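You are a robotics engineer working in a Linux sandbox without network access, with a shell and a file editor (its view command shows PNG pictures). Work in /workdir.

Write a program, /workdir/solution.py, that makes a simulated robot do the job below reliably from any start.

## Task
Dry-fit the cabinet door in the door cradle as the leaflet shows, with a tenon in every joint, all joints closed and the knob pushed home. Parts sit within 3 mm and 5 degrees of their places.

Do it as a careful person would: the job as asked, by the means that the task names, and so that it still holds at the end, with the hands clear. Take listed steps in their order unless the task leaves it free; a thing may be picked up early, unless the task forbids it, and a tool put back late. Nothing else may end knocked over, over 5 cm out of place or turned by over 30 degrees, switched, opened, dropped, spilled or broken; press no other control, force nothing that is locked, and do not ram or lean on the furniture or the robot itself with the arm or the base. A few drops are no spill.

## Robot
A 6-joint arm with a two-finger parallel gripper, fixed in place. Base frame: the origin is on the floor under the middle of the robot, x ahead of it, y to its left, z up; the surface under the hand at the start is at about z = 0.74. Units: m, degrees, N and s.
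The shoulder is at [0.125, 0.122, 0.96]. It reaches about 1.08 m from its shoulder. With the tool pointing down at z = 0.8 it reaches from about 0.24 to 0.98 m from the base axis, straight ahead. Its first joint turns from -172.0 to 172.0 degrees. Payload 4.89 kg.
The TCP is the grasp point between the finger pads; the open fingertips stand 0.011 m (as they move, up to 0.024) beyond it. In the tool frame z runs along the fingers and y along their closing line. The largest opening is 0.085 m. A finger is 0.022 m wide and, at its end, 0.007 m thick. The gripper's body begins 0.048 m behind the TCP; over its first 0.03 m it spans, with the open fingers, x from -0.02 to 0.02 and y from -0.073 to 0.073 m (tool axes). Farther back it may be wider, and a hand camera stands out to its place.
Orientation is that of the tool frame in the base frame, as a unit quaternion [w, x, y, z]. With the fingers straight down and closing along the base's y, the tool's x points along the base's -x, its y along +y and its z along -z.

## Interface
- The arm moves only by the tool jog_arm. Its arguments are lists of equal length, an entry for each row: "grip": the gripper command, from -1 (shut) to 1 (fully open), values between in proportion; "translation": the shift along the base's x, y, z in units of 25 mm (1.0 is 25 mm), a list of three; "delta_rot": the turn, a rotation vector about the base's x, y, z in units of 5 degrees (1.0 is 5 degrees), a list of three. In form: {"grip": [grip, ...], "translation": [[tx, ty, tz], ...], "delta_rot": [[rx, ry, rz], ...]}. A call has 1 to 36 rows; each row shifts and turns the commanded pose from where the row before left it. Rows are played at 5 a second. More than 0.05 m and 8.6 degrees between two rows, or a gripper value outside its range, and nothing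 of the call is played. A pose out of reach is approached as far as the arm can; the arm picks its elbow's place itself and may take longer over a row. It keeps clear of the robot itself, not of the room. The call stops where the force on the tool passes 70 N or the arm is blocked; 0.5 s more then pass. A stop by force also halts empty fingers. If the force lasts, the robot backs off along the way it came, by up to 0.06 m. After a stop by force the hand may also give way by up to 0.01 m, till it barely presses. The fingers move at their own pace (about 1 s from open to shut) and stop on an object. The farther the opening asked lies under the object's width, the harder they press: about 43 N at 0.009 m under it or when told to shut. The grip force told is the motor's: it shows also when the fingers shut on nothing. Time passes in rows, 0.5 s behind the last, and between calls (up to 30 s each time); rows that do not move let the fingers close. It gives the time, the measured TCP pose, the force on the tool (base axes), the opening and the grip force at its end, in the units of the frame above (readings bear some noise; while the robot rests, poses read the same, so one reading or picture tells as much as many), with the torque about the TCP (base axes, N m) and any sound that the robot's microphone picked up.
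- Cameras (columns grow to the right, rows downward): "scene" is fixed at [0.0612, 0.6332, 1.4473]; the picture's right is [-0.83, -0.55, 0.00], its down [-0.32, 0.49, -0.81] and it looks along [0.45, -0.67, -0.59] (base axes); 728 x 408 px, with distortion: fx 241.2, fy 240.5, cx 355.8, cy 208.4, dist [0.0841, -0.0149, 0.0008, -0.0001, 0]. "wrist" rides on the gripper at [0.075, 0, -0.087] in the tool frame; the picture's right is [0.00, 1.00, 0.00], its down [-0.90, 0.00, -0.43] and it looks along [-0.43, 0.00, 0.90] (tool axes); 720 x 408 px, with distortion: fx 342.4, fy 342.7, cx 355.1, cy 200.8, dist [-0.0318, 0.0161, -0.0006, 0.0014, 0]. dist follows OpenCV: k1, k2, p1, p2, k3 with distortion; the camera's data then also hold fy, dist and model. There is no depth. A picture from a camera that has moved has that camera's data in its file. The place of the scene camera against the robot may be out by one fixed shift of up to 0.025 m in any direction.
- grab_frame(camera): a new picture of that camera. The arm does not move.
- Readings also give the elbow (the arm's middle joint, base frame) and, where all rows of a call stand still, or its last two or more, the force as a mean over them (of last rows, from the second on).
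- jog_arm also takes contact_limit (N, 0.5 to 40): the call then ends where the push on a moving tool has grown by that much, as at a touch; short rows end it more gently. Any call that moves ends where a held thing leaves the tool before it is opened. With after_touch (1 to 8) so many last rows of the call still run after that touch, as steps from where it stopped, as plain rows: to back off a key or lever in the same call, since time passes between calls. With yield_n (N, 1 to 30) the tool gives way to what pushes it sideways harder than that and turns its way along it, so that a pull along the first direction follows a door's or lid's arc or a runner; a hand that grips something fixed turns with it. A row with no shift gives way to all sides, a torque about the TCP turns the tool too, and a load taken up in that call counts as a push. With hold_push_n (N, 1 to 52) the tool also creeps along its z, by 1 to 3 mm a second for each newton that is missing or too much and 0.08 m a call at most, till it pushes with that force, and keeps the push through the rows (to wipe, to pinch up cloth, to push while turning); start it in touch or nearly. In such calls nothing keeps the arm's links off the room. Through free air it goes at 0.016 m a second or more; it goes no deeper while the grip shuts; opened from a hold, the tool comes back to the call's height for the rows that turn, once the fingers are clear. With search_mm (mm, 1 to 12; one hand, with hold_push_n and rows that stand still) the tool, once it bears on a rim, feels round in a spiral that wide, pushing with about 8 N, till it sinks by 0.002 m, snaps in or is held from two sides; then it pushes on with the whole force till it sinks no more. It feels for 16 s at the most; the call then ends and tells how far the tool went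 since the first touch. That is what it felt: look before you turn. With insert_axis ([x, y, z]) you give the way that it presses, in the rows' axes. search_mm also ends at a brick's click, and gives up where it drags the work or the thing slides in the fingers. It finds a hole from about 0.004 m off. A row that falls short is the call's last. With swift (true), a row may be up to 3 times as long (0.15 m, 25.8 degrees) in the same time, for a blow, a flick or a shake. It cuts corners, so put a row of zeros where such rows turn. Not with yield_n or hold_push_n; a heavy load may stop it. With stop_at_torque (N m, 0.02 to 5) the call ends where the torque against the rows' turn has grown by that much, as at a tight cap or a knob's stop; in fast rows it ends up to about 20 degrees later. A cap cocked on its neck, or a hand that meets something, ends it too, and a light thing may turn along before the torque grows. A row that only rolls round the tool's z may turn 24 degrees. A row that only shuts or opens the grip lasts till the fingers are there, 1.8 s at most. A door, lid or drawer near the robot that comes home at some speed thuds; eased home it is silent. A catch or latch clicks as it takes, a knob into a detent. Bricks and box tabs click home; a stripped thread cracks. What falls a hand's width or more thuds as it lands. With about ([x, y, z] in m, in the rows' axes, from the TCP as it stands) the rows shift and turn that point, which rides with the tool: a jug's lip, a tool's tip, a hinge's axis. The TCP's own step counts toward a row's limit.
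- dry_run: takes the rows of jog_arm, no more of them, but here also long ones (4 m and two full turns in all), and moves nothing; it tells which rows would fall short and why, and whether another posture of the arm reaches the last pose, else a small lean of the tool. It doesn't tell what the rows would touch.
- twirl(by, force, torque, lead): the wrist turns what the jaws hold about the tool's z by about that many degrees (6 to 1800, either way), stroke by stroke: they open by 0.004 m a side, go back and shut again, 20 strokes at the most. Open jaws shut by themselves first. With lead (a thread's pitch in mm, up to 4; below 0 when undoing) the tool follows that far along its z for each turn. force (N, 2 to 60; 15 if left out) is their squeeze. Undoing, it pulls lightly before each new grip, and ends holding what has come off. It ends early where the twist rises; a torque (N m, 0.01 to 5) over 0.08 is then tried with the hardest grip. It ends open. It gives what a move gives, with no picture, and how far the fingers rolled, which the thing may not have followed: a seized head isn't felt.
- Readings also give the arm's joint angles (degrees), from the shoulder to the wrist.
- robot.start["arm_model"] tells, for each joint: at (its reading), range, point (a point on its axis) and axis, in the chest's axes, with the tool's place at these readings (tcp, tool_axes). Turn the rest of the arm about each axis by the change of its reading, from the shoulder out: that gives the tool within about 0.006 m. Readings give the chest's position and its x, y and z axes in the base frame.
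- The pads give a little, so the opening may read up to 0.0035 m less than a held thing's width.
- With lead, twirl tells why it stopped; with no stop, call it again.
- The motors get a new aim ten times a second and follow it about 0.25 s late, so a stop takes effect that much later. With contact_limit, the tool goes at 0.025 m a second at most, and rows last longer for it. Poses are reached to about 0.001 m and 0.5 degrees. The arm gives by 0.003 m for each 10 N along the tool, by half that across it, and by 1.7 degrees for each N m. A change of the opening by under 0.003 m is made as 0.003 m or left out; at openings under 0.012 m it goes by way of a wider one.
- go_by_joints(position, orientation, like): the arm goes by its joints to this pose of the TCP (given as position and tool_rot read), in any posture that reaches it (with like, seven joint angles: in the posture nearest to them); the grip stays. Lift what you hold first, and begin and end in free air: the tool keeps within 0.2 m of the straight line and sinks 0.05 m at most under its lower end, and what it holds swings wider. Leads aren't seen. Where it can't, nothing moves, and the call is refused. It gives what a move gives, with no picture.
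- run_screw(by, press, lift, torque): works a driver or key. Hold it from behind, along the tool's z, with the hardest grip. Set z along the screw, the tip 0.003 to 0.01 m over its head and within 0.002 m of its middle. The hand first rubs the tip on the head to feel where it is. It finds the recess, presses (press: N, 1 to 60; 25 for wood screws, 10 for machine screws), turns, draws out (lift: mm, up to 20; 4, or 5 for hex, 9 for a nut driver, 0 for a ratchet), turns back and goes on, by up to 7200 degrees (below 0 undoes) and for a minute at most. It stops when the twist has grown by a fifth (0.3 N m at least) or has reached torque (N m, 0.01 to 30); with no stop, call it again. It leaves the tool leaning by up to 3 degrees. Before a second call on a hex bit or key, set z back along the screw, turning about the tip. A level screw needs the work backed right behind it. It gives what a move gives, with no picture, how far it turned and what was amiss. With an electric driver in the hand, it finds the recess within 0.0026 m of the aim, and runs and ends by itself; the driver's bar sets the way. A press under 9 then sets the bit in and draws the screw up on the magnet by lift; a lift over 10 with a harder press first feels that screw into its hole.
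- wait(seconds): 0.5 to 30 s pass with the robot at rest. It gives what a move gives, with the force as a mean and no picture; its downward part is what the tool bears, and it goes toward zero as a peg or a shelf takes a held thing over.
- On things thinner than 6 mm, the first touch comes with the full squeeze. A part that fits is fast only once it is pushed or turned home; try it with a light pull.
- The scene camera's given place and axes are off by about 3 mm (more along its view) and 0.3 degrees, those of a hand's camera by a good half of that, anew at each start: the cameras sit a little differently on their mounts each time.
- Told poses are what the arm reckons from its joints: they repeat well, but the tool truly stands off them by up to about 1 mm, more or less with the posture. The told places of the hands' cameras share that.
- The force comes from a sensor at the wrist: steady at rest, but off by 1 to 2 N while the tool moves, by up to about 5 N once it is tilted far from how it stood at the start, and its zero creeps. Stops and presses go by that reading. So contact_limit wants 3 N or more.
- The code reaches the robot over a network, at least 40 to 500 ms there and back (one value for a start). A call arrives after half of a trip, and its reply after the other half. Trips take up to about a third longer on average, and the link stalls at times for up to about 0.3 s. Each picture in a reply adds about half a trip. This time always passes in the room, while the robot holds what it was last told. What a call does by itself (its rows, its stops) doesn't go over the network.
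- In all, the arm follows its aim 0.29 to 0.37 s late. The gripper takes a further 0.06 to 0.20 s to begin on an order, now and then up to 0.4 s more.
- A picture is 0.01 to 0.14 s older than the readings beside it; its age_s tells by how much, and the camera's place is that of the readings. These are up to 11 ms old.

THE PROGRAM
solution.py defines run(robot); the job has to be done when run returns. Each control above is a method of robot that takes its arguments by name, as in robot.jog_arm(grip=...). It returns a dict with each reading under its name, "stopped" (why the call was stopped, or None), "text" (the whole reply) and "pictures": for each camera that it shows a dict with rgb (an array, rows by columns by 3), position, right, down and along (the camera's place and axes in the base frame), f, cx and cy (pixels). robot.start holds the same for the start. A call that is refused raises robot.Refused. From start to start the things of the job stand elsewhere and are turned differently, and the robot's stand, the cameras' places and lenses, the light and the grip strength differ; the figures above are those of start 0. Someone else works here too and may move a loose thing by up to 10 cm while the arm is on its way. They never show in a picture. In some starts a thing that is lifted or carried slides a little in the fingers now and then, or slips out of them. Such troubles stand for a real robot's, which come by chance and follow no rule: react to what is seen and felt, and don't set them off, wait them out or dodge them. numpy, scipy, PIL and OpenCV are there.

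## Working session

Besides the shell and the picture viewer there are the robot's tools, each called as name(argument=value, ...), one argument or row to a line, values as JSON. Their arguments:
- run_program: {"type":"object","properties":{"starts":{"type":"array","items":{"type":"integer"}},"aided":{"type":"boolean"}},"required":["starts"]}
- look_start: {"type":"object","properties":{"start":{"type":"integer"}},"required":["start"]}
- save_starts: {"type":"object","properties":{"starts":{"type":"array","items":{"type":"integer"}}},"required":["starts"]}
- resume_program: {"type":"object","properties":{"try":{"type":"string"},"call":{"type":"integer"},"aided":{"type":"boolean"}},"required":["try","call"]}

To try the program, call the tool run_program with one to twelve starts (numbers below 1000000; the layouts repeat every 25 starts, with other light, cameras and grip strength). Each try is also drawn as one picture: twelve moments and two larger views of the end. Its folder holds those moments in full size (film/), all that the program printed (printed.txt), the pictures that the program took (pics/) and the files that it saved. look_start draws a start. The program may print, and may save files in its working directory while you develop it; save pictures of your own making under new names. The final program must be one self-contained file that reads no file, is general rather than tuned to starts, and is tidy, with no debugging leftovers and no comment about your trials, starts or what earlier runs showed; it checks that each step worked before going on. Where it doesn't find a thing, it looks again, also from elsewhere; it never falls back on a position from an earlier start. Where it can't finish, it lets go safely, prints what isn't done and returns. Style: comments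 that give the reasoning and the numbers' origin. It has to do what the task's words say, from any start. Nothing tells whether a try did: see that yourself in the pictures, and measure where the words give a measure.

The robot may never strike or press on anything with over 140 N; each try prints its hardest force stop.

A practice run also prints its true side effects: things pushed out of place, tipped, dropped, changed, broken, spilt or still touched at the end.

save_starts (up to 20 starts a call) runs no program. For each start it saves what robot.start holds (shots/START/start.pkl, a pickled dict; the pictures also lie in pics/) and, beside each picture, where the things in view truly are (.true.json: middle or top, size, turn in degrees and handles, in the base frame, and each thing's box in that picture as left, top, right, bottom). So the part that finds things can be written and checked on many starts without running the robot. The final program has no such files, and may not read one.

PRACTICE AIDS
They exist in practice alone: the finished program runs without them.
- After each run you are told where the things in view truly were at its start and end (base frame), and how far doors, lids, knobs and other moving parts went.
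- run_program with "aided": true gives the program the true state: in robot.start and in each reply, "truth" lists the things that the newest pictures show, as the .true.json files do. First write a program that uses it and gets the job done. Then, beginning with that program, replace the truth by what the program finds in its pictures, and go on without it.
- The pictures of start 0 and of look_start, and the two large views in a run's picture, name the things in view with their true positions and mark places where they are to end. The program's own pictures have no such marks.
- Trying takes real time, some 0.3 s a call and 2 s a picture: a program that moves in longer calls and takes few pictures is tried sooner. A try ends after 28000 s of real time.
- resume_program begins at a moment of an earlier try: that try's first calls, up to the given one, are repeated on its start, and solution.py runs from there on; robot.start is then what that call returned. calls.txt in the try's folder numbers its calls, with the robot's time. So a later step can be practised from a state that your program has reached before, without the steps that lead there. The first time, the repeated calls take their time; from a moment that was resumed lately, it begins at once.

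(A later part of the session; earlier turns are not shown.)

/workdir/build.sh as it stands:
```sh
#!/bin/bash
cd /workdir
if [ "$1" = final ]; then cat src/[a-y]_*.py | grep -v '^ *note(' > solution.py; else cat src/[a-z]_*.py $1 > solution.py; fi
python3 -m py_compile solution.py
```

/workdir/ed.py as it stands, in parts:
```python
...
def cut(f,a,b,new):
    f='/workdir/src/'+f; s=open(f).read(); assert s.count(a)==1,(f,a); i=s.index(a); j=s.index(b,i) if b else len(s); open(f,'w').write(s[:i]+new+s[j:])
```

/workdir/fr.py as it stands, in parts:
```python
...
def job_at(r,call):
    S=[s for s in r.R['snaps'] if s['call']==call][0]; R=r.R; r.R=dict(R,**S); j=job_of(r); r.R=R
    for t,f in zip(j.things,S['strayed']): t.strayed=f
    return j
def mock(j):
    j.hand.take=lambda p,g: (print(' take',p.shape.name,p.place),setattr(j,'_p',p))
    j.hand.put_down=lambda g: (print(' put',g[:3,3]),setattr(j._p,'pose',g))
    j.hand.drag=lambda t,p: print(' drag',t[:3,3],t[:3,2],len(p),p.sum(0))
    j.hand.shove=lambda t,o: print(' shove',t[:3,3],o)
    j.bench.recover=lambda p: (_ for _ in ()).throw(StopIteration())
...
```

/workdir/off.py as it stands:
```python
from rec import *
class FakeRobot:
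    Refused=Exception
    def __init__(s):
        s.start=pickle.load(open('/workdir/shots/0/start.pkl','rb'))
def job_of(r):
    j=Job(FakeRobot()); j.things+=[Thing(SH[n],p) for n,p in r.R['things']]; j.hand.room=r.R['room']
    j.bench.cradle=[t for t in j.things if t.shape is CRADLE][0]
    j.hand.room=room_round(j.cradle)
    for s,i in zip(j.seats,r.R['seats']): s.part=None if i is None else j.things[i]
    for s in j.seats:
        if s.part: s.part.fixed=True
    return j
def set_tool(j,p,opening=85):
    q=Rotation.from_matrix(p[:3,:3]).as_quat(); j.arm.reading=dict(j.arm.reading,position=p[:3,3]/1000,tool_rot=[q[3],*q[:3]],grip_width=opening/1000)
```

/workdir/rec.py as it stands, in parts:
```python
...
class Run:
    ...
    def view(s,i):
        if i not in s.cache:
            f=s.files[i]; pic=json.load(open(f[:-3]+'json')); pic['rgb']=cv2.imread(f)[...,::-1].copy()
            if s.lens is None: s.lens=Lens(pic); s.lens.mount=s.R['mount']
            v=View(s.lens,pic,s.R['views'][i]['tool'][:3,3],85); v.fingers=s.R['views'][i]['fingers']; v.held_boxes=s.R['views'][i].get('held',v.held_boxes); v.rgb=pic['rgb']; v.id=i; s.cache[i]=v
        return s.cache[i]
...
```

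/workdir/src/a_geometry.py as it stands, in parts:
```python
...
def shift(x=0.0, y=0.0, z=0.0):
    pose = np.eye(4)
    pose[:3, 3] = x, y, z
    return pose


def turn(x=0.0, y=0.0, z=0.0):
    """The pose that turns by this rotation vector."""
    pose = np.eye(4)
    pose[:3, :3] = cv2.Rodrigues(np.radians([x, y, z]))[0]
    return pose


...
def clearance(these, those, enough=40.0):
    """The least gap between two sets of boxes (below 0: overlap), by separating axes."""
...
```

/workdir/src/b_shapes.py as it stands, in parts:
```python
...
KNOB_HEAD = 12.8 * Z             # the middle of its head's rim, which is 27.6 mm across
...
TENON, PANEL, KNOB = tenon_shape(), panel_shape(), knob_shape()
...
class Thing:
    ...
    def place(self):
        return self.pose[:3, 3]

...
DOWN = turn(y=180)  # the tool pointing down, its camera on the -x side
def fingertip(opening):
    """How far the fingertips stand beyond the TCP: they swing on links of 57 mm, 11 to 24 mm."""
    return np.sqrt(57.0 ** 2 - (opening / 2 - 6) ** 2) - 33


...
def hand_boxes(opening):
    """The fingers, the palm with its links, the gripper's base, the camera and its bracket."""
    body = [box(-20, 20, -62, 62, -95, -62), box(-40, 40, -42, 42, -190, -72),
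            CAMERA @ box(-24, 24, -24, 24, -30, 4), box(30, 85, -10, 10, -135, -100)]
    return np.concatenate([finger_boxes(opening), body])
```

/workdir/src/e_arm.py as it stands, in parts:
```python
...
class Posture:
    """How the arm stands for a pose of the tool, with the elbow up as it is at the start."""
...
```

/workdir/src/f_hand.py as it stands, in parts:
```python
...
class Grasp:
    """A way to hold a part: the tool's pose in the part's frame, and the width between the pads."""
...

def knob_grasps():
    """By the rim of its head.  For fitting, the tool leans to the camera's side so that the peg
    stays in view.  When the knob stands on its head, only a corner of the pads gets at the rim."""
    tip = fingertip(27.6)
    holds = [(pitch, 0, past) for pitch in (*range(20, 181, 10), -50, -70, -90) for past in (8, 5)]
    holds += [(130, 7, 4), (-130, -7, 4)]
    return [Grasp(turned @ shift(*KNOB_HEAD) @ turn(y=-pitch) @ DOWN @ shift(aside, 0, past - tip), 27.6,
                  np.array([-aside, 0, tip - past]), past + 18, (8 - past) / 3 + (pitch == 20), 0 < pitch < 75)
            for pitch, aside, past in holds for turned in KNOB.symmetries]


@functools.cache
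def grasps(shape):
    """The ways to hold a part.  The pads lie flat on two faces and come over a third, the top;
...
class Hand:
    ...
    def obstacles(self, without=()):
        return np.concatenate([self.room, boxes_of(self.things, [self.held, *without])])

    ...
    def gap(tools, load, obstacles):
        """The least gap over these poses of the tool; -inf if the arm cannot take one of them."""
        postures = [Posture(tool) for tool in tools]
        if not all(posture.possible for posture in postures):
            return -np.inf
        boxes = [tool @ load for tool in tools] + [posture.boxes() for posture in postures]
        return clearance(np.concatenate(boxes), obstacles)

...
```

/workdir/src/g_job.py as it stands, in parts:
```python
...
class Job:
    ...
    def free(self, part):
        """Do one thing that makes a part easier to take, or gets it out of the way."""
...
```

```bash
cd /workdir; cat src/a_geometry.py src/b_shapes.py src/e_arm.py
```

```text
"""Dry-fit the cabinet door in its cradle, in the order of the leaflet.

The program keeps a model of every thing on the bench and fits the models' edges to the pictures
of the wrist camera.  Each part is looked at just before it is taken, again in the hand and again
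where it was put.  Lengths are in mm and angles in degrees; a pose is a 4 x 4 matrix.
"""
import contextlib
import functools
import heapq
import itertools

import cv2
import numpy as np
from numpy.linalg import inv, norm
from scipy import fft
from scipy.spatial.transform import Rotation

TABLE = 740.0
X, Y, Z = np.eye(3)
UPRIGHT = np.eye(4)


class Failed(Exception):
    """A step did not work; the text tells what was seen or felt."""


# ---------------------------------------------------------------------------------------------
# Poses and boxes
# ---------------------------------------------------------------------------------------------

def shift(x=0.0, y=0.0, z=0.0):
    pose = np.eye(4)
    pose[:3, 3] = x, y, z
    return pose


def turn(x=0.0, y=0.0, z=0.0):
    """The pose that turns by this rotation vector."""
    pose = np.eye(4)
    pose[:3, :3] = cv2.Rodrigues(np.radians([x, y, z]))[0]
    return pose


def apply(pose, points):
    return np.asarray(points) @ pose[:3, :3].T + pose[:3, 3]


def rotation_between(a, b):
    """The rotation vector, in base axes, that turns pose a into pose b."""
    return Rotation.from_matrix(b[:3, :3] @ a[:3, :3].T).as_rotvec(degrees=True)


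def nudged(pose, step):
    """The pose after a shift (step[:3]) and a turn about its origin (step[3:]), in base axes."""
    result = turn(*step[3:]) @ pose
    result[:3, 3] = pose[:3, 3] + step[:3]
    return result


def about(point, turned):
    """The turn made about this point instead of the origin."""
    return shift(*point) @ turned @ shift(*np.negative(point))


def between(a, b, share):
    return nudged(a, share * np.r_[b[:3, 3] - a[:3, 3], rotation_between(a, b)])


def heading(pose):
    return np.degrees(np.arctan2(pose[1, 0], pose[0, 0]))


def unit(vectors):
    return vectors / np.maximum(norm(vectors, axis=-1, keepdims=True), 1e-9)


def righting(axis):
    """The rotation vector that turns this unit vector straight up."""
    return np.degrees(np.arccos(min(1, axis[2]))) * unit(np.cross(axis, Z))


def box(x0, x1, y0, y1, z0, z1):
    """A box is the matrix that maps the cube from -1 to 1 onto it, so a pose can multiply it."""
    scale = np.diag([abs(x1 - x0) / 2, abs(y1 - y0) / 2, abs(z1 - z0) / 2, 1])
    return shift((x0 + x1) / 2, (y0 + y1) / 2, (z0 + z1) / 2) @ scale


def rod(a, b, across, half_width, half_depth, overhang=0.0):
    """The box along the line from a to b whose width lies in the direction `across`."""
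    along = unit(b - a)
    result = shift(*(a + b) / 2)
    result[:3, :3] = np.c_[along * (norm(b - a) / 2 + overhang), across * half_width,
                           np.cross(along, across) * half_depth]
    return result


def grown(boxes, margin):
    result = np.array(boxes)
    result[..., :3, :3] *= 1 + margin / norm(result[..., :3, :3], axis=-2, keepdims=True)
    return result


def corners(boxes):
    cube = np.array([(*signs, 1) for signs in itertools.product((-1, 1), repeat=3)])
    return (boxes @ cube.T)[..., :3, :].swapaxes(-1, -2).reshape(-1, 3)


def clearance(these, those, enough=40.0):
    """The least gap between two sets of boxes (below 0: overlap), by separating axes."""
    extent_a, extent_b = abs(these[:, :3, :3]).sum(2), abs(those[:, :3, :3]).sum(2)
    apart = abs(these[:, None, :3, 3] - those[:, :3, 3]) - extent_a[:, None] - extent_b
    i, j = np.nonzero(apart.max(2) < enough)
    if len(i) == 0:
        return enough
    a, b = these[i, :3, :3], those[j, :3, :3]
    edges_a, edges_b = unit(a.swapaxes(1, 2)), unit(b.swapaxes(1, 2))
    crossed = np.cross(edges_a[:, :, None], edges_b[:, None]).reshape(-1, 9, 3)
    # Parallel edges span no axis; the small term puts a harmless one in its place.
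    axes = unit(np.concatenate([edges_a, edges_b, crossed + 1e-6 * Z], axis=1))
    offset = (these[i, :3, 3] - those[j, :3, 3])[..., None]
    gaps = abs(axes @ offset)[..., 0] - abs(axes @ a).sum(2) - abs(axes @ b).sum(2)
    return min(enough, gaps.max(1).min())


def first_hit(eye, rays, boxes):
    """After how many of its lengths each ray from the eye meets a box; inf if it meets none."""
    into = inv(boxes)
    start = (into[:, :3, :3] @ eye + into[:, :3, 3])[:, None]
    rays = rays @ into[:, :3, :3].swapaxes(1, 2) + 1e-12
    near, far = (-1 - start) / rays, (1 - start) / rays
    enter, leave = np.minimum(near, far).max(2), np.maximum(near, far).min(2)
    return np.where((enter < leave) & (leave > 0), enter, np.inf).min(0)


# ---------------------------------------------------------------------------------------------
# The things' shapes, measured from close pictures.  A part's origin is its middle; as it stands
# in the door, its x runs along the door, its y through the door and its z up.
# ---------------------------------------------------------------------------------------------

MORTISES = (-127.0, 0.0, 127.0)  # along a stile
MORTISE_DEPTH = 20.5
GROOVE_DEPTH = 8.0
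BORE_HEIGHT = 8.5                # over the bored stile's middle, in its -y face
KNOB_HEAD = 12.8 * Z             # the middle of its head's rim, which is 27.6 mm across
CRADLE_FLOOR = 12.0              # over the table
TABLE_TOP = box(300, 1400, -900, 900, TABLE - 40, TABLE)  # wherever the bench may be
FRONT, BACK, END = -270, 430, 600  # the bench's edges, from the cradle's middle
BENCH = box(-END, END, FRONT, BACK, -40, 0)
LETTERING = box(-41, 41, -45, -32, CRADLE_FLOOR, CRADLE_FLOOR + 1)  # KNOB SIDE, on the cradle
SHEET = turn(x=-27) @ shift(z=148.5) @ turn(x=90)  # the leaflet's face
NO_EDGES, NO_BOXES = np.empty((0, 12)), np.empty((0, 4, 4))


def line(a, b, faces, spacing):
    """Samples of a straight edge: point, direction and the normals of the faces that show it."""
    a, b = np.array(a, float), np.array(b, float)
    length = norm(b - a)
    count = max(2, round(length / spacing))
    margin = min(1.5, length / 4)  # the blur rounds the corners
    points = a + np.linspace(margin, length - margin, count)[:, None] * unit(b - a)
    return np.c_[points, np.tile(np.r_[unit(b - a), faces[0], faces[-1]], (count, 1))]


def box_edges(solid, spacing):
    edges = []
    for along, i, j in ((0, 1, 2), (1, 2, 0), (2, 0, 1)):
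        for s, t in itertools.product((-1, 1), repeat=2):
            faces = s * np.eye(3)[i], t * np.eye(3)[j]
            ends = [apply(solid, faces[0] + faces[1] + e * np.eye(3)[along]) for e in (-1, 1)]
            edges.append(line(*ends, faces, spacing))
    return np.vstack(edges)


def moved_edges(pose, edges):
    result = (edges.reshape(-1, 4, 3) @ pose[:3, :3].T).reshape(-1, 12)
    result[:, :3] += pose[:3, 3]
    return result


def ring_sides(ring):
    return zip(ring, np.roll(ring, -1, axis=0))


def rectangle(face, length, width, spacing):
    """The rim of a square-cornered hole round the origin of `face`, whose z is the normal."""
    ring = [(length * x / 2, width * y / 2, 0) for x, y in ((1, 1), (-1, 1), (-1, -1), (1, -1))]
    return moved_edges(face, np.vstack([line(a, b, [Z], spacing) for a, b in ring_sides(ring)]))


def oval(face, length, width):
    """The rim of a round-ended hole; a circle where length and width are the same."""
    radius, half = width / 2, (length - width) / 2
    edges = []
    for angle in np.radians(np.arange(11.25, 360, 22.5)):
        c, s = np.cos(angle), np.sin(angle)
        edges.append([np.r_[np.sign(c) * half + radius * c, radius * s, 0, -s, c, 0, Z, Z]])
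    if half > 0:
        edges += [line((-half, y, 0), (half, y, 0), [Z], 3) for y in (-radius, radius)]
    return moved_edges(face, np.vstack(edges))


def turned_solid(profile):
    """Surface points of a convex turned body, given as (radius, z)."""
    angles = np.radians(np.arange(0, 360, 7.5))
    return np.vstack([np.c_[r * np.cos(angles), r * np.sin(angles), z + 0 * angles] for r, z in profile])


class Shape:
    """Boxes (they hide things and are kept clear of), sharp edges and rounded convex bodies."""

    def __init__(self, name, boxes, edges, bodies=(), symmetries=()):
        self.name = name
        self.boxes = np.array(boxes)
        self.edges = np.vstack(edges)
        self.bodies = bodies
        self.symmetries = [np.eye(4), *symmetries]
        self.half = corners(self.boxes).max(0)


HALF_TURNS = [turn(z=180), turn(x=180), turn(y=180)]


def stile_shape(name, bored):
    solid = box(-150, 150, -10, 10, -22.5, 22.5)
    face = turn(x=180 * bored) @ shift(z=22.5)
    edges = [box_edges(solid, 5)]
    edges += [oval(face @ shift(x), 22.8, 8.8) for x in MORTISES]
    edges += [rectangle(face @ shift(x), 97, 7, 5) for x in (-63.5, 63.5)]
    if bored:
        edges.append(oval(shift(0, -10, BORE_HEIGHT) @ turn(x=90), 10, 10))
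    return Shape(name, [solid], edges, symmetries=[] if bored else HALF_TURNS[:1])


def rail_shape(name, grooves, symmetries):
    solid = box(-23, 23, -10, 10, -55, 55)
    edges = [box_edges(solid, 3.5)]
    for side in grooves:
        edges[0] = edges[0][(side * edges[0][:, 0] < 22.9) | (abs(edges[0][:, 1]) > 4.5)]
        rim, floor = side * 23, side * (23 - GROOVE_DEPTH)
        edges += [line((rim, y, -55), (rim, y, 55), [side * X], 6) for y in (-3.5, 3.5)]
        for end in (-1, 1):
            z = 55 * end
            edges += [line((rim, y, z), (floor, y, z), [end * Z], 2.5) for y in (-3.5, 3.5)]
            edges.append(line((floor, -3.5, z), (floor, 3.5, z), [end * Z], 2))
    edges += [oval(turn(x=flip) @ shift(z=55), 22.8, 8.8) for flip in (0, 180)]
    return Shape(name, [solid], edges, symmetries=symmetries)


def tenon_shape():
    """Its narrow sides are rounded in four facets; a chamfer, 1.25 mm by 1.8 mm, tapers each end."""
    angles = np.radians(np.linspace(-90, 90, 5))

    def ring(radius, z):
        half = np.c_[7 + radius * np.cos(angles), radius * np.sin(angles), z + 0 * angles]
        return np.vstack([half, half * (-1, -1, 1)])

    rim, top = ring(4, 18.2), ring(2.75, 20)
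    edges = np.vstack([line(a, b, [unit(np.cross(b - a, Z))], 2) for a, b in ring_sides(rim)]
                      + [line(a, b, [Z], 2.5) for a, b in ring_sides(top)])
    return Shape("tenon", [box(-11, 11, -4, 4, -20, 20)], [edges, moved_edges(turn(x=180), edges)],
                 [np.vstack([rim, top, -rim, -top])], HALF_TURNS)


def panel_shape():
    """Its two ends are chamfered like a tenon's."""
    end = rectangle(shift(z=62), 92.5, 3.5, 4)
    edges = [box_edges(box(-47.5, 47.5, -3, 3, -60.2, 60.2), 4), end, moved_edges(turn(x=180), end)]
    return Shape("panel", [box(-47.5, 47.5, -3, 3, -62, 62)], edges, symmetries=HALF_TURNS)


def knob_shape():
    """The knob stands on its peg: 14 mm of peg, then the collar, the neck and the head."""
    profiles = ([(3.9, -20), (4.55, -19.3), (4.55, -6)],
                [(8.7, -6.2), (8.7, -3.6), (6.4, -1)],
                [(6.4, -1), (6.4, 5)],
                [(6.4, 4), (11.4, 7.1), (13.8, 9.1), (13.8, 16.6), (7, 19.5), (0.1, 20)])
    boxes = [box(-5, 5, -5, 5, -20, -6), box(-9, 9, -9, 9, -6, 6), box(-14, 14, -14, 14, 6, 20)]
    return Shape("knob", boxes, [NO_EDGES], [turned_solid(p) for p in profiles],
                 [turn(z=angle) for angle in range(30, 360, 30)])


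def cradle_shape():
    """The origin is on the table; the side marked KNOB SIDE is -y."""
    plate, top = box(-180, 180, -55, 55, 0, CRADLE_FLOOR), 34
    boxes, edges = [plate], [box_edges(plate, 8)]
    outline = [(105, -34), (171.5, -34), (171.5, 34), (105, 34),
               (105, 11), (151, 11), (151, -11), (105, -11)]
    for end in (np.eye(4), turn(z=180)):
        boxes += [end @ box(*plan, CRADLE_FLOOR, top)
                  for plan in ((105, 171.5, -34, -11), (105, 171.5, 11, 34), (151, 171.5, -11, 11))]
        edges += [moved_edges(end, line((*a, top), (*b, top), [Z], 3.5)) for a, b in ring_sides(outline)]
    return Shape("cradle", boxes, edges)


def block_shape():
    solid = box(-60, 60, -110, 110, -12, 12)
    return Shape("tenon block", [solid], [box_edges(solid, 6), oval(shift(0, -80, 12), 11, 11)])


def stand_shape():
    solid = box(-60, 60, -145, 145, -12, 12)
    pockets = [rectangle(shift(0, y, 12), 48, 22, 6) for y in (0, -60, -120)]
    return Shape("stand", [solid], [box_edges(solid, 7), *pockets])


def leaflet_shape():
    """An A3 card that leans back on a prop; the origin is the middle of its front lower edge."""
    boxes = [SHEET @ box(-215, 215, -148.5, 153, -8, 2), box(-210, 210, 75, 195, 0, 135)]
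    return Shape("leaflet", boxes, [NO_EDGES])


PLAIN_STILE = stile_shape("plain stile", bored=False)
BORED_STILE = stile_shape("bored stile", bored=True)
END_RAIL = rail_shape("end rail", [1], [turn(x=180)])
TWIN_RAIL = rail_shape("twin-grooved rail", [-1, 1], HALF_TURNS)
TENON, PANEL, KNOB = tenon_shape(), panel_shape(), knob_shape()
CRADLE, BLOCK, STAND, LEAFLET = cradle_shape(), block_shape(), stand_shape(), leaflet_shape()
# Where tenons stand in the block's sockets, and panels in the stand's slots.
HOLDERS = {(TENON, BLOCK): [(x, y, 20) for y in (-25, 30, 85) for x in (-32, 32)],
           (PANEL, STAND): [(0, 60, 58), (0, 120, 58)]}


class Thing:
    def __init__(self, shape, pose):
        self.shape = shape
        self.pose = pose
        self.fixed = shape in (CRADLE, LEAFLET)  # and so is a part, once it is in the door
        self.strayed = False                     # whether it has ever fallen or been moved

    @property
    def place(self):
        return self.pose[:3, 3]

    @property
    def boxes(self):
        return self.pose @ self.shape.boxes

    def rests_on(self, boxes):
        return clearance(shift(z=-3) @ grown(self.boxes, -1), boxes) < 0


def boxes_of(things, without=()):
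    return np.concatenate([NO_BOXES] + [t.boxes for t in things if t not in without])


def bench_frame(cradle):
    """The cradle is fixed square to the bench; this is its pose with y pointing to the wall."""
    return cradle.pose @ turn(z=180 * (cradle.pose[0, 1] < 0))


# The wrist camera's nominal place in the tool frame, from the robot's description.
CAMERA = shift(75, 0, -87.2) @ turn(y=-25.5) @ turn(z=90)
DOWN = turn(y=180)  # the tool pointing down, its camera on the -x side


def fingertip(opening):
    """How far the fingertips stand beyond the TCP: they swing on links of 57 mm, 11 to 24 mm."""
    return np.sqrt(57.0 ** 2 - (opening / 2 - 6) ** 2) - 33


def finger_boxes(opening):
    """Both fingers in the tool frame: pad, its back, and the inner and outer links."""
    y, tip = opening / 2, fingertip(opening)
    finger = np.array([
        box(-11, 11, y, y + 7.5, tip - 38, tip),
        box(-8, 8, y + 7, y + 14, tip - 38, tip - 9),
        box(-14, 14, y + 2, y + 32, tip - 57, tip - 37),
        rod(np.array([0, y + 7.5, tip - 44]), np.array([0, 13, -77]), X, 20, 6, 6),
        rod(np.array([0, y + 25.5, tip - 51]), np.array([0, 55 + y / 6, -64 - y / 2]), X, 11, 7, 7)])
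    return np.concatenate([finger, turn(z=180) @ finger])


@functools.cache
def hand_boxes(opening):
    """The fingers, the palm with its links, the gripper's base, the camera and its bracket."""
    body = [box(-20, 20, -62, 62, -95, -62), box(-40, 40, -42, 42, -190, -72),
            CAMERA @ box(-24, 24, -24, 24, -30, 4), box(30, 85, -10, 10, -135, -100)]
    return np.concatenate([finger_boxes(opening), body])


# ---------------------------------------------------------------------------------------------
# The arm: its reach, its paths and the calls that move it
# ---------------------------------------------------------------------------------------------

# From robot.start["arm_model"].
SHOULDER = np.array([60.0, 0.0, 960.0])
UPPER_ARM, FOREARM, WRIST_OFFSET, WRIST_LINK, WRIST_TO_TCP = 425.0, 392.0, 134.0, 100.0, 242.0
FULL_STRETCH = UPPER_ARM + FOREARM - 3
WIDEST = 85.0


class Posture:
    """How the arm stands for a pose of the tool, with the elbow up as it is at the start."""

    def __init__(self, tool):
        pointing = tool[:3, 2]
        self.wrist = tool[:3, 3] - WRIST_TO_TCP * pointing
        x, y, _ = self.wrist - SHOULDER
        swing = np.arctan2(y, x) - np.arcsin(WRIST_OFFSET / max(np.hypot(x, y), WRIST_OFFSET))
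        self.across = np.array([-np.sin(swing), np.cos(swing), 0])
        self.link = unit(np.cross(pointing, self.across))
        self.forearm_end = self.wrist - WRIST_LINK * self.link - WRIST_OFFSET * self.across
        self.stretch = norm(self.forearm_end - SHOULDER)
        self.roll = np.degrees(np.arctan2(self.link @ tool[:3, 1], -self.link @ tool[:3, 0]))

        out = np.cross(self.across, Z)
        chord = unit(self.forearm_end - SHOULDER)
        along = min(UPPER_ARM, (self.stretch + (UPPER_ARM ** 2 - FOREARM ** 2) / self.stretch) / 2)
        self.elbow = (SHOULDER + along * chord
                      + np.sqrt(UPPER_ARM ** 2 - along ** 2) * np.cross(chord, self.across))
        forearm = self.forearm_end - self.elbow
        bend = np.degrees(np.arctan2(forearm @ out, forearm[2]) % (2 * np.pi)
                          - np.arctan2(self.link @ out, self.link[2])) + 90
        # The joints' ranges with some room to spare; near the last limit two axes fall in line.
        self.possible = (250 < self.stretch < FULL_STRETCH and abs(self.roll) < 168
                         and 0 < bend % 360 < 245 and abs(pointing @ self.across) < 0.88)
        # Near a limit there is no room left for corrections.
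        self.strain = (max(0, self.stretch - 790, 310 - self.stretch) / 12 + max(0, abs(self.roll) - 156) / 2
                       + 20 * max(0, abs(pointing @ self.across) - 0.7) + 20 * (self.stretch > FULL_STRETCH - 3))

    def boxes(self):
        """The forearm and the three wrist housings, all about 85 mm thick."""
        knuckle = self.forearm_end + WRIST_OFFSET * self.across
        pointing = np.cross(self.across, self.link)
        return np.array([rod(self.elbow, self.forearm_end, self.across, 50, 45, 40),
                         rod(self.forearm_end, knuckle, self.link, 42, 42, 55),
                         rod(knuckle, self.wrist, pointing, 48, 48, 50)])


def within_reach(tool):
    """The pose drawn in towards the base till the arm has 5 mm of its length to spare."""
    while (excess := Posture(tool).stretch + 5 - FULL_STRETCH) > 0:
        inward = unit((SHOULDER - tool[:3, 3]) * (1, 1, 0))
        tool = shift(*inward * (excess + 0.5)) @ tool
    return tool


def sweep(start, goal):
    """Poses, a row apart, from start to goal; the last joint turns straight to its new angle,
    so it stays in its range even where that is the long way round."""
    rolls = Posture(start).roll, Posture(goal).roll
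    angle = max(norm(rotation_between(start, goal)), abs(rolls[1] - rolls[0]))
    rows = int(max(norm(goal[:3, 3] - start[:3, 3]) / 32, angle / 5.5)) + 1
    poses = []
    for share in np.arange(1, rows) / rows:
        blend = start + share * (goal - start)
        pointing = unit(blend[:3, 2])
        side = unit(np.cross(pointing, (1, 0.5, 0.6)))
        pose = shift(*blend[:3, 3])
        pose[:3, :3] = np.c_[side, np.cross(pointing, side), pointing]
        pose = within_reach(pose)
        poses.append(pose @ turn(z=rolls[0] + share * (rolls[1] - rolls[0]) - Posture(pose).roll))
    return poses + [goal]


class Slipped(Failed):
    """The held part has left the fingers."""


class Arm:
    """The robot's controls, in mm and degrees."""

    def __init__(self, robot):
        self.robot = robot
        self.reading = robot.start
        self.lens = Lens(robot.start["pictures"]["wrist"])
        self.asked = WIDEST  # the opening last asked for
        self.holding = None  # the opening at which the fingers stopped on a part

    @property
    def tool(self):
        w, x, y, z = self.reading["tool_rot"]
        pose = shift(*1000 * np.array(self.reading["position"]))
        pose[:3, :3] = Rotation.from_quat([x, y, z, w]).as_matrix()
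        return pose

    @property
    def opening(self):
        return 1000 * self.reading["grip_width"]

    @property
    def force(self):
        """The force on the tool (N); after still rows it is their mean."""
        return np.array(self.reading.get("mean force", self.reading["wrist_force"]))

    def play(self, steps, **options):
        """Play rows of (shift, turn); tell whether all of them were played."""
        steps = np.array(steps, float)
        for rows in np.array_split(steps, len(steps) // 37 + 1):
            self.reading = self.robot.jog_arm(
                grip=[2 * self.asked / WIDEST - 1] * len(rows), translation=(rows[:, :3] / 25).tolist(),
                delta_rot=(rows[:, 3:] / 5).tolist(), **options)
            if self.holding is not None and self.opening < self.holding - 3.5:
                self.holding = None
                raise Slipped("the part left the fingers")
            if self.reading["stopped"] or "out of reach" in self.reading["text"]:
                return False
        return True

    def follow(self, poses, **options):
        steps = []
        for a, b in zip([self.tool, *poses], poses):
            step = np.r_[b[:3, 3] - a[:3, 3], rotation_between(a, b)]
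            rows = int(max(norm(step[:3]) / 48, norm(step[3:]) / 8.3)) + 1  # a row's limits
            steps += [step / rows] * rows
        return self.play(steps, **options)

    def move_by(self, offset, pace=20.0, rest=0, **options):
        """Shift the tool in rows of at most `pace` mm, then stand still for `rest` rows."""
        rows = int(norm(offset) / pace) + 1
        return self.play([np.r_[offset, 0, 0, 0] / rows] * rows + [np.zeros(6)] * rest, **options)

    def grip(self, opening):
        """Open or shut the fingers, and wait till they stand."""
        if opening > 0:
            self.holding = None
        self.asked = opening
        for _ in range(4):
            before = self.opening
            self.play([np.zeros(6)])
            if abs(self.opening - opening) < 2 or abs(self.opening - before) < 0.3:
                break

    def look(self):
        self.play([np.zeros(6)])  # the arm comes to rest, and the reading is as new as the picture
        picture = self.robot.grab_frame(camera="wrist")["pictures"]["wrist"]
        return View(self.lens, picture, self.tool[:3, 3], self.opening)
```

```bash
cd /workdir; python3 logs.py 039 32 | cut -c1-700 | head -30; cat fr.py; cat sv.py; cat logs.py; grep -n "ATTITUDES" -A14 src/d_search.py | head -60
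```

```text
32 |gk <fell@121> <found 587,62,760 up -0.0 0.0 -1.0 s0.51 @158> <drag knob 0 0 33 [-49.87 -310.02 0.00]@158> <found 645,22,770 up -0.8 0.0 -0.7 s0.21 @205> <found 587,62,760 up -0.0 0.0 -1.0 s0.52 @264> <drag knob 0 0 33 [-49.87 -310.02 0.00]@264> <found 587,62,760 up -0.0 0.0 -1.0 s0.51 @370> <drag knob 0 0 33 [-49.87 -310.02 0.00]@370> <found 636,-225,756 up -0.8 0.0 0.6 s0.33 @417> <found 587,62,760 up -0.0 0.0 -1.0 s0.48 @476> <drag knob 0 0 33 [-49.87 -310.02 0.00]@476> <found 659,-363,758 up -0.8 0.0 -0.5 s0.13 @523> <found 587,62,761 up -0.0 0.0 -1.0 s0.47 @581> <drag knob 0 0 20 [-80.03 79.97 0.00]@581> <found 586,61,760 up -0.0 0.0 -1.0 s0.54 @627> <drag knob 0 0 33 [-49.87 -310.02
from off import *
import sys
def job_at(r,call):
    S=[s for s in r.R['snaps'] if s['call']==call][0]; R=r.R; r.R=dict(R,**S); j=job_of(r); r.R=R
    for t,f in zip(j.things,S['strayed']): t.strayed=f
    return j
def mock(j):
    j.hand.take=lambda p,g: (print(' take',p.shape.name,p.place),setattr(j,'_p',p))
    j.hand.put_down=lambda g: (print(' put',g[:3,3]),setattr(j._p,'pose',g))
    j.hand.drag=lambda t,p: print(' drag',t[:3,3],t[:3,2],len(p),p.sum(0))
    j.hand.shove=lambda t,o: print(' shove',t[:3,3],o)
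    j.bench.recover=lambda p: (_ for _ in ()).throw(StopIteration())
if __name__=='__main__':
  for a in sys.argv[1:]:
    name,call=a.split(':'); j=job_at(Run(name),int(call)); mock(j)
    for part in [t for t in j.things if t.strayed and t.shape is PANEL]:
        print(a,part.place,part.pose[2,:3])
        for k in range(5):
            t=time.time()
            try: j.free(part)
            except Failed as e: print(e); break
            except Exception as e:
                if 'StopIteration' in repr(e): break
                raise
            finally: print('  t',time.time()-t)
# show views with the model at a snapshot: python3 sv.py RUN call [n]
from rec import *
import sys
r=Run(sys.argv[1]); ims=[]
for call in map(int,sys.argv[2].split(',')):
    S=[s for s in r.R['snaps'] if s['call']>=call]; S=S[0] if S else r.R
    T=[Thing(SH[n],p) for n,p in S['things']]; st=[t for t,f in zip(T,S.get('strayed',[])) if f]
    ids=[i for i,v in enumerate(r.R['views']) if v['call']<=call][-5:]
    for i in ids[1::3]:
        v=r.view(i); im=draw(v,T,st,sc=1); cv2.putText(im,f'c{call} v{i}',(4,16),0,0.55,(0,255,255),1); ims.append(im)
mont(ims,'pics/m1.png',2,1)
import sys,glob,re
# compact per-seat summary of logs: python3 logs.py RUNPREFIX [starts]
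def nums(l): return [float(x) for x in re.findall(r'-?\d+\.\d+',l)]
for d in sorted(glob.glob(f'/workdir/runs/{sys.argv[1]}_start*'),key=lambda d:int(d.split('start')[1])):
    st=d.split('start')[1]
    if sys.argv[2:] and st not in sys.argv[2:]: continue
    out=[];cur=None
    if not glob.glob(d+'/log.txt'): print(st,'no log'); continue
    for l in open(d+'/log.txt'):
        w=l.split()
        if len(w)<2: continue
        if w[0]=='EXC': out.append('EXC '+l[4:].strip()[:90]+'..'+l.strip()[-90:]); continue
        if not w[0].isdigit(): continue
        k=w[1]; v=nums(l)
        if k=='plan': out.append('|'+''.join(x[0] for x in re.match(r'\d+ plan ([a-z -]+?) (inf|\d)',l).group(1).split())+('!' if 'inf' in w else ''))
        elif k=='hold': out.append('h' if max(map(abs,v[2:5]))<1.2 else 'H(%.0f,%.0f,%.0f)'%(v[2],v[4],v[6]))
        elif k=='down': out.append('d%.0f'%float(w[2]))
        elif k=='peg': out.append('p')
        elif k=='grip' and abs(v[0]-v[1])>2.5: out.append('G(%.0f/%.0f)'%(v[0],v[1]))
        elif k=='STOP': out.append('SLIP@'+w[0] if 'left the tool' in l else 'STOP@'+w[0])
        elif k=='found': out.append('<found %.0f,%.0f,%.0f up %.1f %.1f %.1f s%.2f @%s>'%(*v,w[0]))
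        elif k=='park': out.append('<park c%.0f up %.0f %.0f %.0f>'%(v[0],*v[4:7]))
        elif k in('lost','fell'): out.append('<%s@%s>'%(k,w[0]))
        elif k=='stock':
            if w[2]!='[]': out.append(l.strip())
        elif k=='pinch': out.append('pinch%.1f'%v[0])
        elif k in('drag','failed'): out.append('<'+' '.join(w[1:])[:70]+'@'+w[0]+'>')
    print(st,' '.join(out).replace('h h','hh').replace('h d','hd').replace(' |','|').replace('p p','pp').replace('p p','pp'))
14:ATTITUDES = {PLAIN_STILE: [[UPRIGHT], ON_END, ON_FACE + UPSIDE_DOWN],
15-             BORED_STILE: [[UPRIGHT], ON_END, ON_FACE + UPSIDE_DOWN],
16-             END_RAIL: [[UPRIGHT] + UPSIDE_DOWN, ON_END + ON_FACE],
17-             TWIN_RAIL: [[UPRIGHT] + UPSIDE_DOWN, ON_END + ON_FACE],
18-             TENON: [[UPRIGHT] + UPSIDE_DOWN, ON_FACE],
19-             KNOB: [[turn(y=tilt) @ way for tilt in tilts for way in KNOB.symmetries]
20-                    for tilts in ((72, 0), (100,), (180,))]}
21-
22-
23-def resting(shape, attitude, floor=TABLE):
24-    """The pose of a shape that rests in this attitude over the base frame's origin."""
25-    surface = np.vstack(shape.bodies) if shape.bodies else corners(shape.boxes)
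26-    return shift(z=floor - apply(attitude, surface)[:, 2].min()) @ attitude
27-
28-
```

```bash
cd /workdir; python3 sv.py 039_start32 158; cat > k3.py <<'E'
from fr import *
j=job_at(Run('039_start32'),158); mock(j)
k=[t for t in j.things if t.shape is KNOB][0]
for t in j.things: print(t.shape.name,t.place.round(),round(clearance(t.boxes,k.boxes,200)))
obs=j.hand.obstacles([k])
for g in grasps(KNOB):
    tool=k.pose@g.start
    lean=np.degrees(np.arccos(-tool[2,2]))
    if lean<68:
        print(round(lean),tool[:3,2].round(2),'self',round(clearance(g.start@hand_boxes(g.opening),KNOB.boxes),1),'gap',round(j.hand.gap([tool,tool@g.back],g.boxes,obs),1),'table',round(clearance(tool@g.boxes,j.hand.room),1),Posture(tool).possible)
E
python3 k3.py | head -90
```

```text
leaflet [ 856. -134.  740.] 200
cradle [ 659. -100.  740.] 4
tenon block [ 629. -425.  752.] 200
stand [675. 250. 752.] 118
tenon [ 590. -414.  772.] 200
tenon [ 628. -465.  772.] 200
tenon [ 634. -381.  772.] 200
tenon [ 672. -433.  772.] 200
tenon [ 679. -349.  772.] 200
tenon [ 717. -400.  772.] 200
panel [735. 246. 810.] 131
panel [795. 242. 810.] 187
plain stile [539. -39. 762.] 1
bored stile [ 449. -214.  762.] 126
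twin-grooved rail [523. 364. 795.] 200
end rail [440. 171. 795.] 153
end rail [725. 105. 795.] 101
knob [587.  62. 760.] -14
60 [-0.87  0.01 -0.5 ] self 9.8 gap -23.6 table -6.1 True
60 [-0.75  0.44 -0.5 ] self 4.7 gap -19.1 table -6.1 True
60 [-0.43  0.75 -0.5 ] self 4.7 gap -23.0 table -6.1 True
60 [ 0.01  0.87 -0.5 ] self 9.8 gap -21.6 table -6.1 True
60 [ 0.44  0.75 -0.5 ] self 4.7 gap -28.5 table -6.1 True
60 [ 0.75  0.43 -0.5 ] self 4.7 gap -inf table -6.1 True
60 [ 0.87 -0.01 -0.5 ] self 9.8 gap -inf table -6.1 False
60 [ 0.75 -0.44 -0.5 ] self 4.7 gap -44.4 table -6.1 True
60 [ 0.43 -0.75 -0.5 ] self 4.7 gap -45.7 table -6.1 True
60 [-0.01 -0.87 -0.5 ] self 9.8 gap -15.8 table -6.1 True
60 [-0.44 -0.75 -0.5 ] self 4.7 gap -31.9 table -6.1 True
60 [-0.75 -0.43 -0.5 ] self 4.7 gap -36.8 table -6.1 True
60 [-0.87  0.01 -0.5 ] self 9.8 gap -23.6 table -4.6 True
60 [-0.75  0.44 -0.5 ] self 4.7 gap -18.1 table -4.6 True
60 [-0.43  0.75 -0.5 ] self 4.7 gap -21.6 table -4.6 True
60 [ 0.01  0.87 -0.5 ] self 9.8 gap -22.1 table -4.6 True
60 [ 0.44  0.75 -0.5 ] self 4.7 gap -27.0 table -4.6 True
60 [ 0.75  0.43 -0.5 ] self 4.7 gap -inf table -4.6 True
60 [ 0.87 -0.01 -0.5 ] self 9.8 gap -inf table -4.6 False
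60 [ 0.75 -0.44 -0.5 ] self 4.7 gap -44.4 table -4.6 True
60 [ 0.43 -0.75 -0.5 ] self 4.7 gap -45.0 table -4.6 True
60 [-0.01 -0.87 -0.5 ] self 9.8 gap -15.3 table -4.6 True
60 [-0.44 -0.75 -0.5 ] self 4.7 gap -31.7 table -4.6 True
60 [-0.75 -0.43 -0.5 ] self 4.7 gap -36.8 table -4.6 True
50 [-0.77  0.   -0.64] self 9.8 gap -21.7 table -6.1 True
50 [-0.66  0.39 -0.64] self 4.7 gap -18.8 table -6.1 True
50 [-0.38  0.67 -0.64] self 4.7 gap -17.2 table -6.1 True
50 [ 0.    0.77 -0.64] self 9.8 gap -21.0 table -6.1 True
50 [ 0.39  0.66 -0.64] self 4.7 gap -19.3 table -6.1 True
50 [ 0.67  0.38 -0.64] self 4.7 gap -inf table -6.1 True
50 [ 0.77 -0.   -0.64] self 9.8 gap -inf table -6.1 False
50 [ 0.66 -0.39 -0.64] self 4.7 gap -26.3 table -6.1 True
50 [ 0.38 -0.67 -0.64] self 4.7 gap -26.7 table -6.1 True
50 [-0.   -0.77 -0.64] self 9.8 gap -16.0 table -6.1 True
50 [-0.39 -0.66 -0.64] self 4.7 gap -18.1 table -6.1 True
50 [-0.67 -0.38 -0.64] self 4.7 gap -35.1 table -6.1 True
50 [-0.77  0.   -0.64] self 9.8 gap -21.7 table -4.2 True
50 [-0.66  0.39 -0.64] self 4.7 gap -17.8 table -4.2 True
50 [-0.38  0.67 -0.64] self 4.7 gap -17.8 table -4.2 True
50 [ 0.    0.77 -0.64] self 9.8 gap -21.4 table -4.2 True
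50 [ 0.39  0.66 -0.64] self 4.7 gap -19.3 table -4.2 True
50 [ 0.67  0.38 -0.64] self 4.7 gap -inf table -4.2 True
50 [ 0.77 -0.   -0.64] self 9.8 gap -inf table -4.2 False
50 [ 0.66 -0.39 -0.64] self 4.7 gap -26.3 table -4.2 True
50 [ 0.38 -0.67 -0.64] self 4.7 gap -25.2 table -4.2 True
50 [-0.   -0.77 -0.64] self 9.8 gap -15.6 table -4.2 True
50 [-0.39 -0.66 -0.64] self 4.7 gap -17.8 table -4.2 True
50 [-0.67 -0.38 -0.64] self 4.7 gap -35.1 table -4.2 True
40 [-0.64  0.   -0.77] self 9.8 gap -7.7 table -5.8 True
40 [-0.55  0.32 -0.77] self 4.7 gap -12.7 table -5.8 True
40 [-0.32  0.56 -0.77] self 4.7 gap -17.7 table -5.8 True
40 [ 0.    0.64 -0.77] self 9.8 gap -20.1 table -5.8 True
40 [ 0.32  0.55 -0.77] self 4.7 gap -18.7 table -5.8 True
40 [ 0.56  0.32 -0.77] self 4.7 gap -25.8 table -5.8 True
40 [ 0.64 -0.   -0.77] self 9.8 gap -inf table -5.8 False
40 [ 0.55 -0.32 -0.77] self 4.7 gap -25.9 table -5.8 True
40 [ 0.32 -0.56 -0.77] self 4.7 gap -25.6 table -5.8 True
40 [-0.   -0.64 -0.77] self 9.8 gap -16.1 table -5.8 True
40 [-0.32 -0.55 -0.77] self 4.7 gap -18.7 table -5.8 True
40 [-0.56 -0.32 -0.77] self 4.7 gap -15.9 table -5.8 True
40 [-0.64  0.   -0.77] self 9.8 gap -7.7 table -3.5 True
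40 [-0.55  0.32 -0.77] self 4.7 gap -12.0 table -3.5 True
40 [-0.32  0.56 -0.77] self 4.7 gap -15.3 table -3.5 True
40 [ 0.    0.64 -0.77] self 9.8 gap -20.3 table -3.5 True
40 [ 0.32  0.55 -0.77] self 4.7 gap -18.1 table -3.5 True
40 [ 0.56  0.32 -0.77] self 4.7 gap -26.8 table -3.5 True
40 [ 0.64 -0.   -0.77] self 9.8 gap -inf table -3.5 False
40 [ 0.55 -0.32 -0.77] self 4.7 gap -25.9 table -3.5 True
40 [ 0.32 -0.56 -0.77] self 4.7 gap -25.9 table -3.5 True
40 [-0.   -0.64 -0.77] self 9.8 gap -15.8 table -3.5 True
40 [-0.32 -0.55 -0.77] self 4.7 gap -17.6 table -3.5 True
40 [-0.56 -0.32 -0.77] self 4.7 gap -13.6 table -3.5 TrueException ignored on flushing sys.stdout:
BrokenPipeError: [Errno 32] Broken pipe
```

View /workdir/pics/m1.png

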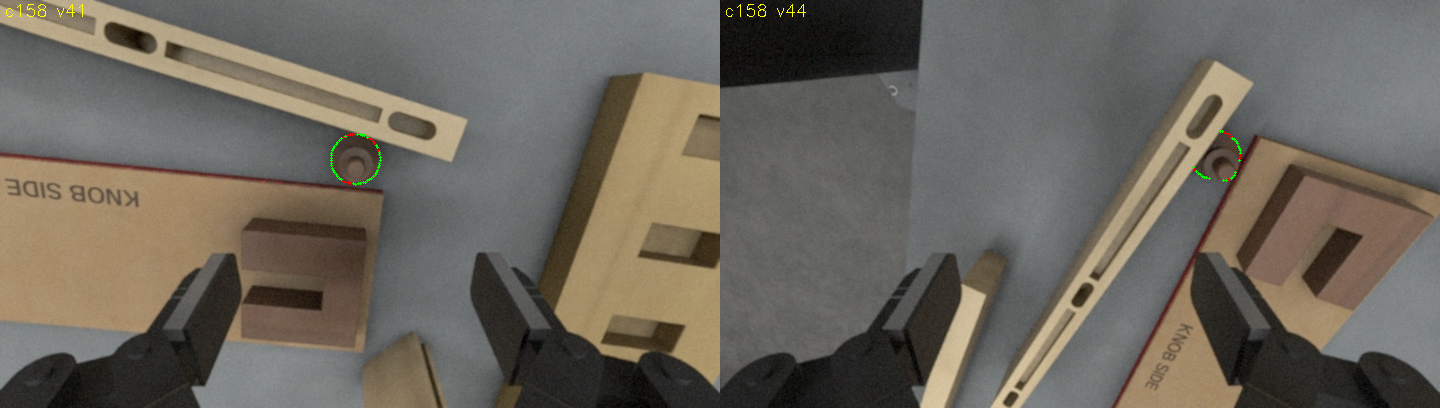

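```bash
cd /workdir; cat > e1.py <<'E'
from ed import *
cut('src/f_hand.py','def knob_grasps():','@functools.cache\ndef grasps','''def knob_grasps():
    """By the rim of its head.  For fitting, the tool leans to the camera's side so that the peg
    stays in view.  When the knob stands on its head, only a corner of the pads gets at the rim;
    in a tight place it is taken by the peg."""
    head, peg = (KNOB_HEAD, 27.6), (-16 * Z, 9.1)
    holds = [(*head, pitch, 0, past) for pitch in (*range(20, 181, 10), -50, -70, -90) for past in (8, 5)]
    holds += [(*head, 130, 7, 4), (*head, -130, -7, 4), (*peg, 180, 0, 7), (*peg, 160, 0, 4), (*peg, -160, 0, 4)]
    return [Grasp(turned @ shift(*middle) @ turn(y=-pitch) @ DOWN @ shift(aside, 0, past - fingertip(width)), width,
                  np.array([-aside, 0, fingertip(width) - past]), past + 18, (8 - past) / 3 + (pitch == 20), 0 < pitch < 75)
            for middle, width, pitch, aside, past in holds for turned in KNOB.symmetries]


''')
E
cat ed.py; python3 e1.py; sed -n 44,64p src/f_hand.py; ./build.sh; cat > k3.py <<'E'
from fr import *
j=job_at(Run('039_start32'),158); mock(j)
k=[t for t in j.things if t.shape is KNOB][0]
tk=j.hand.take
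j.hand.take=lambda p,g:(print(g.width,(p.pose@g.tool)[:3,2].round(2)),tk(p,g))
for i in range(3):
    t=time.time(); j.free(k); print(k.pose[2,:3],time.time()-t)
E
python3 k3.py
```

```text
def sub(f,a,b):
    f='/workdir/src/'+f; s=open(f).read(); assert s.count(a)==1,(f,s.count(a),a); open(f,'w').write(s.replace(a,b))
def cut(f,a,b,new):
    f='/workdir/src/'+f; s=open(f).read(); assert s.count(a)==1,(f,a); i=s.index(a); j=s.index(b,i) if b else len(s); open(f,'w').write(s[:i]+new+s[j:])
    def boxes(self):
        """The open hand, and the pads as they stand when shut, which is a little farther out."""
        return np.concatenate([hand_boxes(self.opening), finger_boxes(self.width)[[0, 5]]])


def knob_grasps():
    """By the rim of its head.  For fitting, the tool leans to the camera's side so that the peg
    stays in view.  When the knob stands on its head, only a corner of the pads gets at the rim."""
    tip = fingertip(27.6)
    holds = [(pitch, 0, past) for pitch in (*range(20, 181, 10), -50, -70, -90) for past in (8, 5)]
    holds += [(130, 7, 4), (-130, -7, 4)]
    return [Grasp(turned @ shift(*KNOB_HEAD) @ turn(y=-pitch) @ DOWN @ shift(aside, 0, past - tip), 27.6,
                  np.array([-aside, 0, tip - past]), past + 18, (8 - past) / 3 + (pitch == 20), 0 < pitch < 75)
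            for pitch, aside, past in holds for turned in KNOB.symmetries]


@functools.cache
def grasps(shape):
    """The ways to hold a part.  The pads lie flat on two faces and come over a third, the top;
    the tool may lean about their closing line.  `bite` is how far under the top they reach."""
    if shape is KNOB:
 drag [586.63  62.35 803.92] [ 0.  0. -1.] 32 [ -49.87 -310.02    0.  ]Traceback (most recent call last):
  File "/workdir/e1.py", line 2, in <module>
    cut('src/f_hand.py','def knob_grasps():','@functools.cache\ndef grasps','''def knob_grasps():
    ~~~^^^^^^^^^^^^^^^^^^^^^^^^^^^^^^^^^^^^^^^^^^^^^^^^^^^^^^^^^^^^^^^^^^^^^^^^^^^^^^^^^^^^^^^^^^
        """By the rim of its head.  For fitting, the tool leans to the camera's side so that the peg
        ^^^^^^^^^^^^^^^^^^^^^^^^^^^^^^^^^^^^^^^^^^^^^^^^^^^^^^^^^^^^^^^^^^^^^^^^^^^^^^^^^^^^^^^^^^^^
    ...<9 lines>...
    
    
    ''')
    ^^^^
  File "/workdir/ed.py", line 4, in cut
    f='/workdir/src/'+f; s=open(f).read(); assert s.count(a)==1,(f,a); i=s.index(a); j=s.index(b,i) if b else len(s); open(f,'w').write(s[:i]+new+s[j:])
                           ~~~~^^^
FileNotFoundError: [Errno 2] No such file or directory: '/workdir/src/src/f_hand.py'
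Traceback (most recent call last):
  File "/workdir/k3.py", line 7, in <module>
    t=time.time(); j.free(k); print(k.pose[2,:3],time.time()-t)
                   ~~~~~~^^^
  File "solution_src", line 1962, in free
  File "solution_src", line 1928, in drag_out
  File "/workdir/fr.py", line 12, in <lambda>
    j.bench.recover=lambda p: (_ for _ in ()).throw(StopIteration())
                              ~~~~~~~~~~~~~~~~~~~~~^^^^^^^^^^^^^^^^^
  File "/workdir/fr.py", line 12, in <genexpr>
    j.bench.recover=lambda p: (_ for _ in ()).throw(StopIteration())
StopIteration
```

```bash
cd /workdir; sed -i "s#'src/f_hand.py'#'f_hand.py'#" e1.py; python3 e1.py; ./build.sh; python3 k3.py
```

```text
9.1 [-0.34  0.   -0.94]
 take knob [586.63  62.35 760.24]
 put [ 459.68 -627.75  756.47]
[-0.98  0.   -0.17] 0.6089513301849365
27.6 [-0.15  0.09 -0.98]
 take knob [ 459.68 -627.75  756.47]
 put [ 459.62 -507.06  750.31]
[-0.95  0.    0.31] 1.2894384860992432
27.6 [-0.03  0.02 -1.  ]
 take knob [ 459.62 -507.06  750.31]
 put [ 459.62 -507.06  750.31]
[-0.95  0.    0.31] 0.9084858894348145
```

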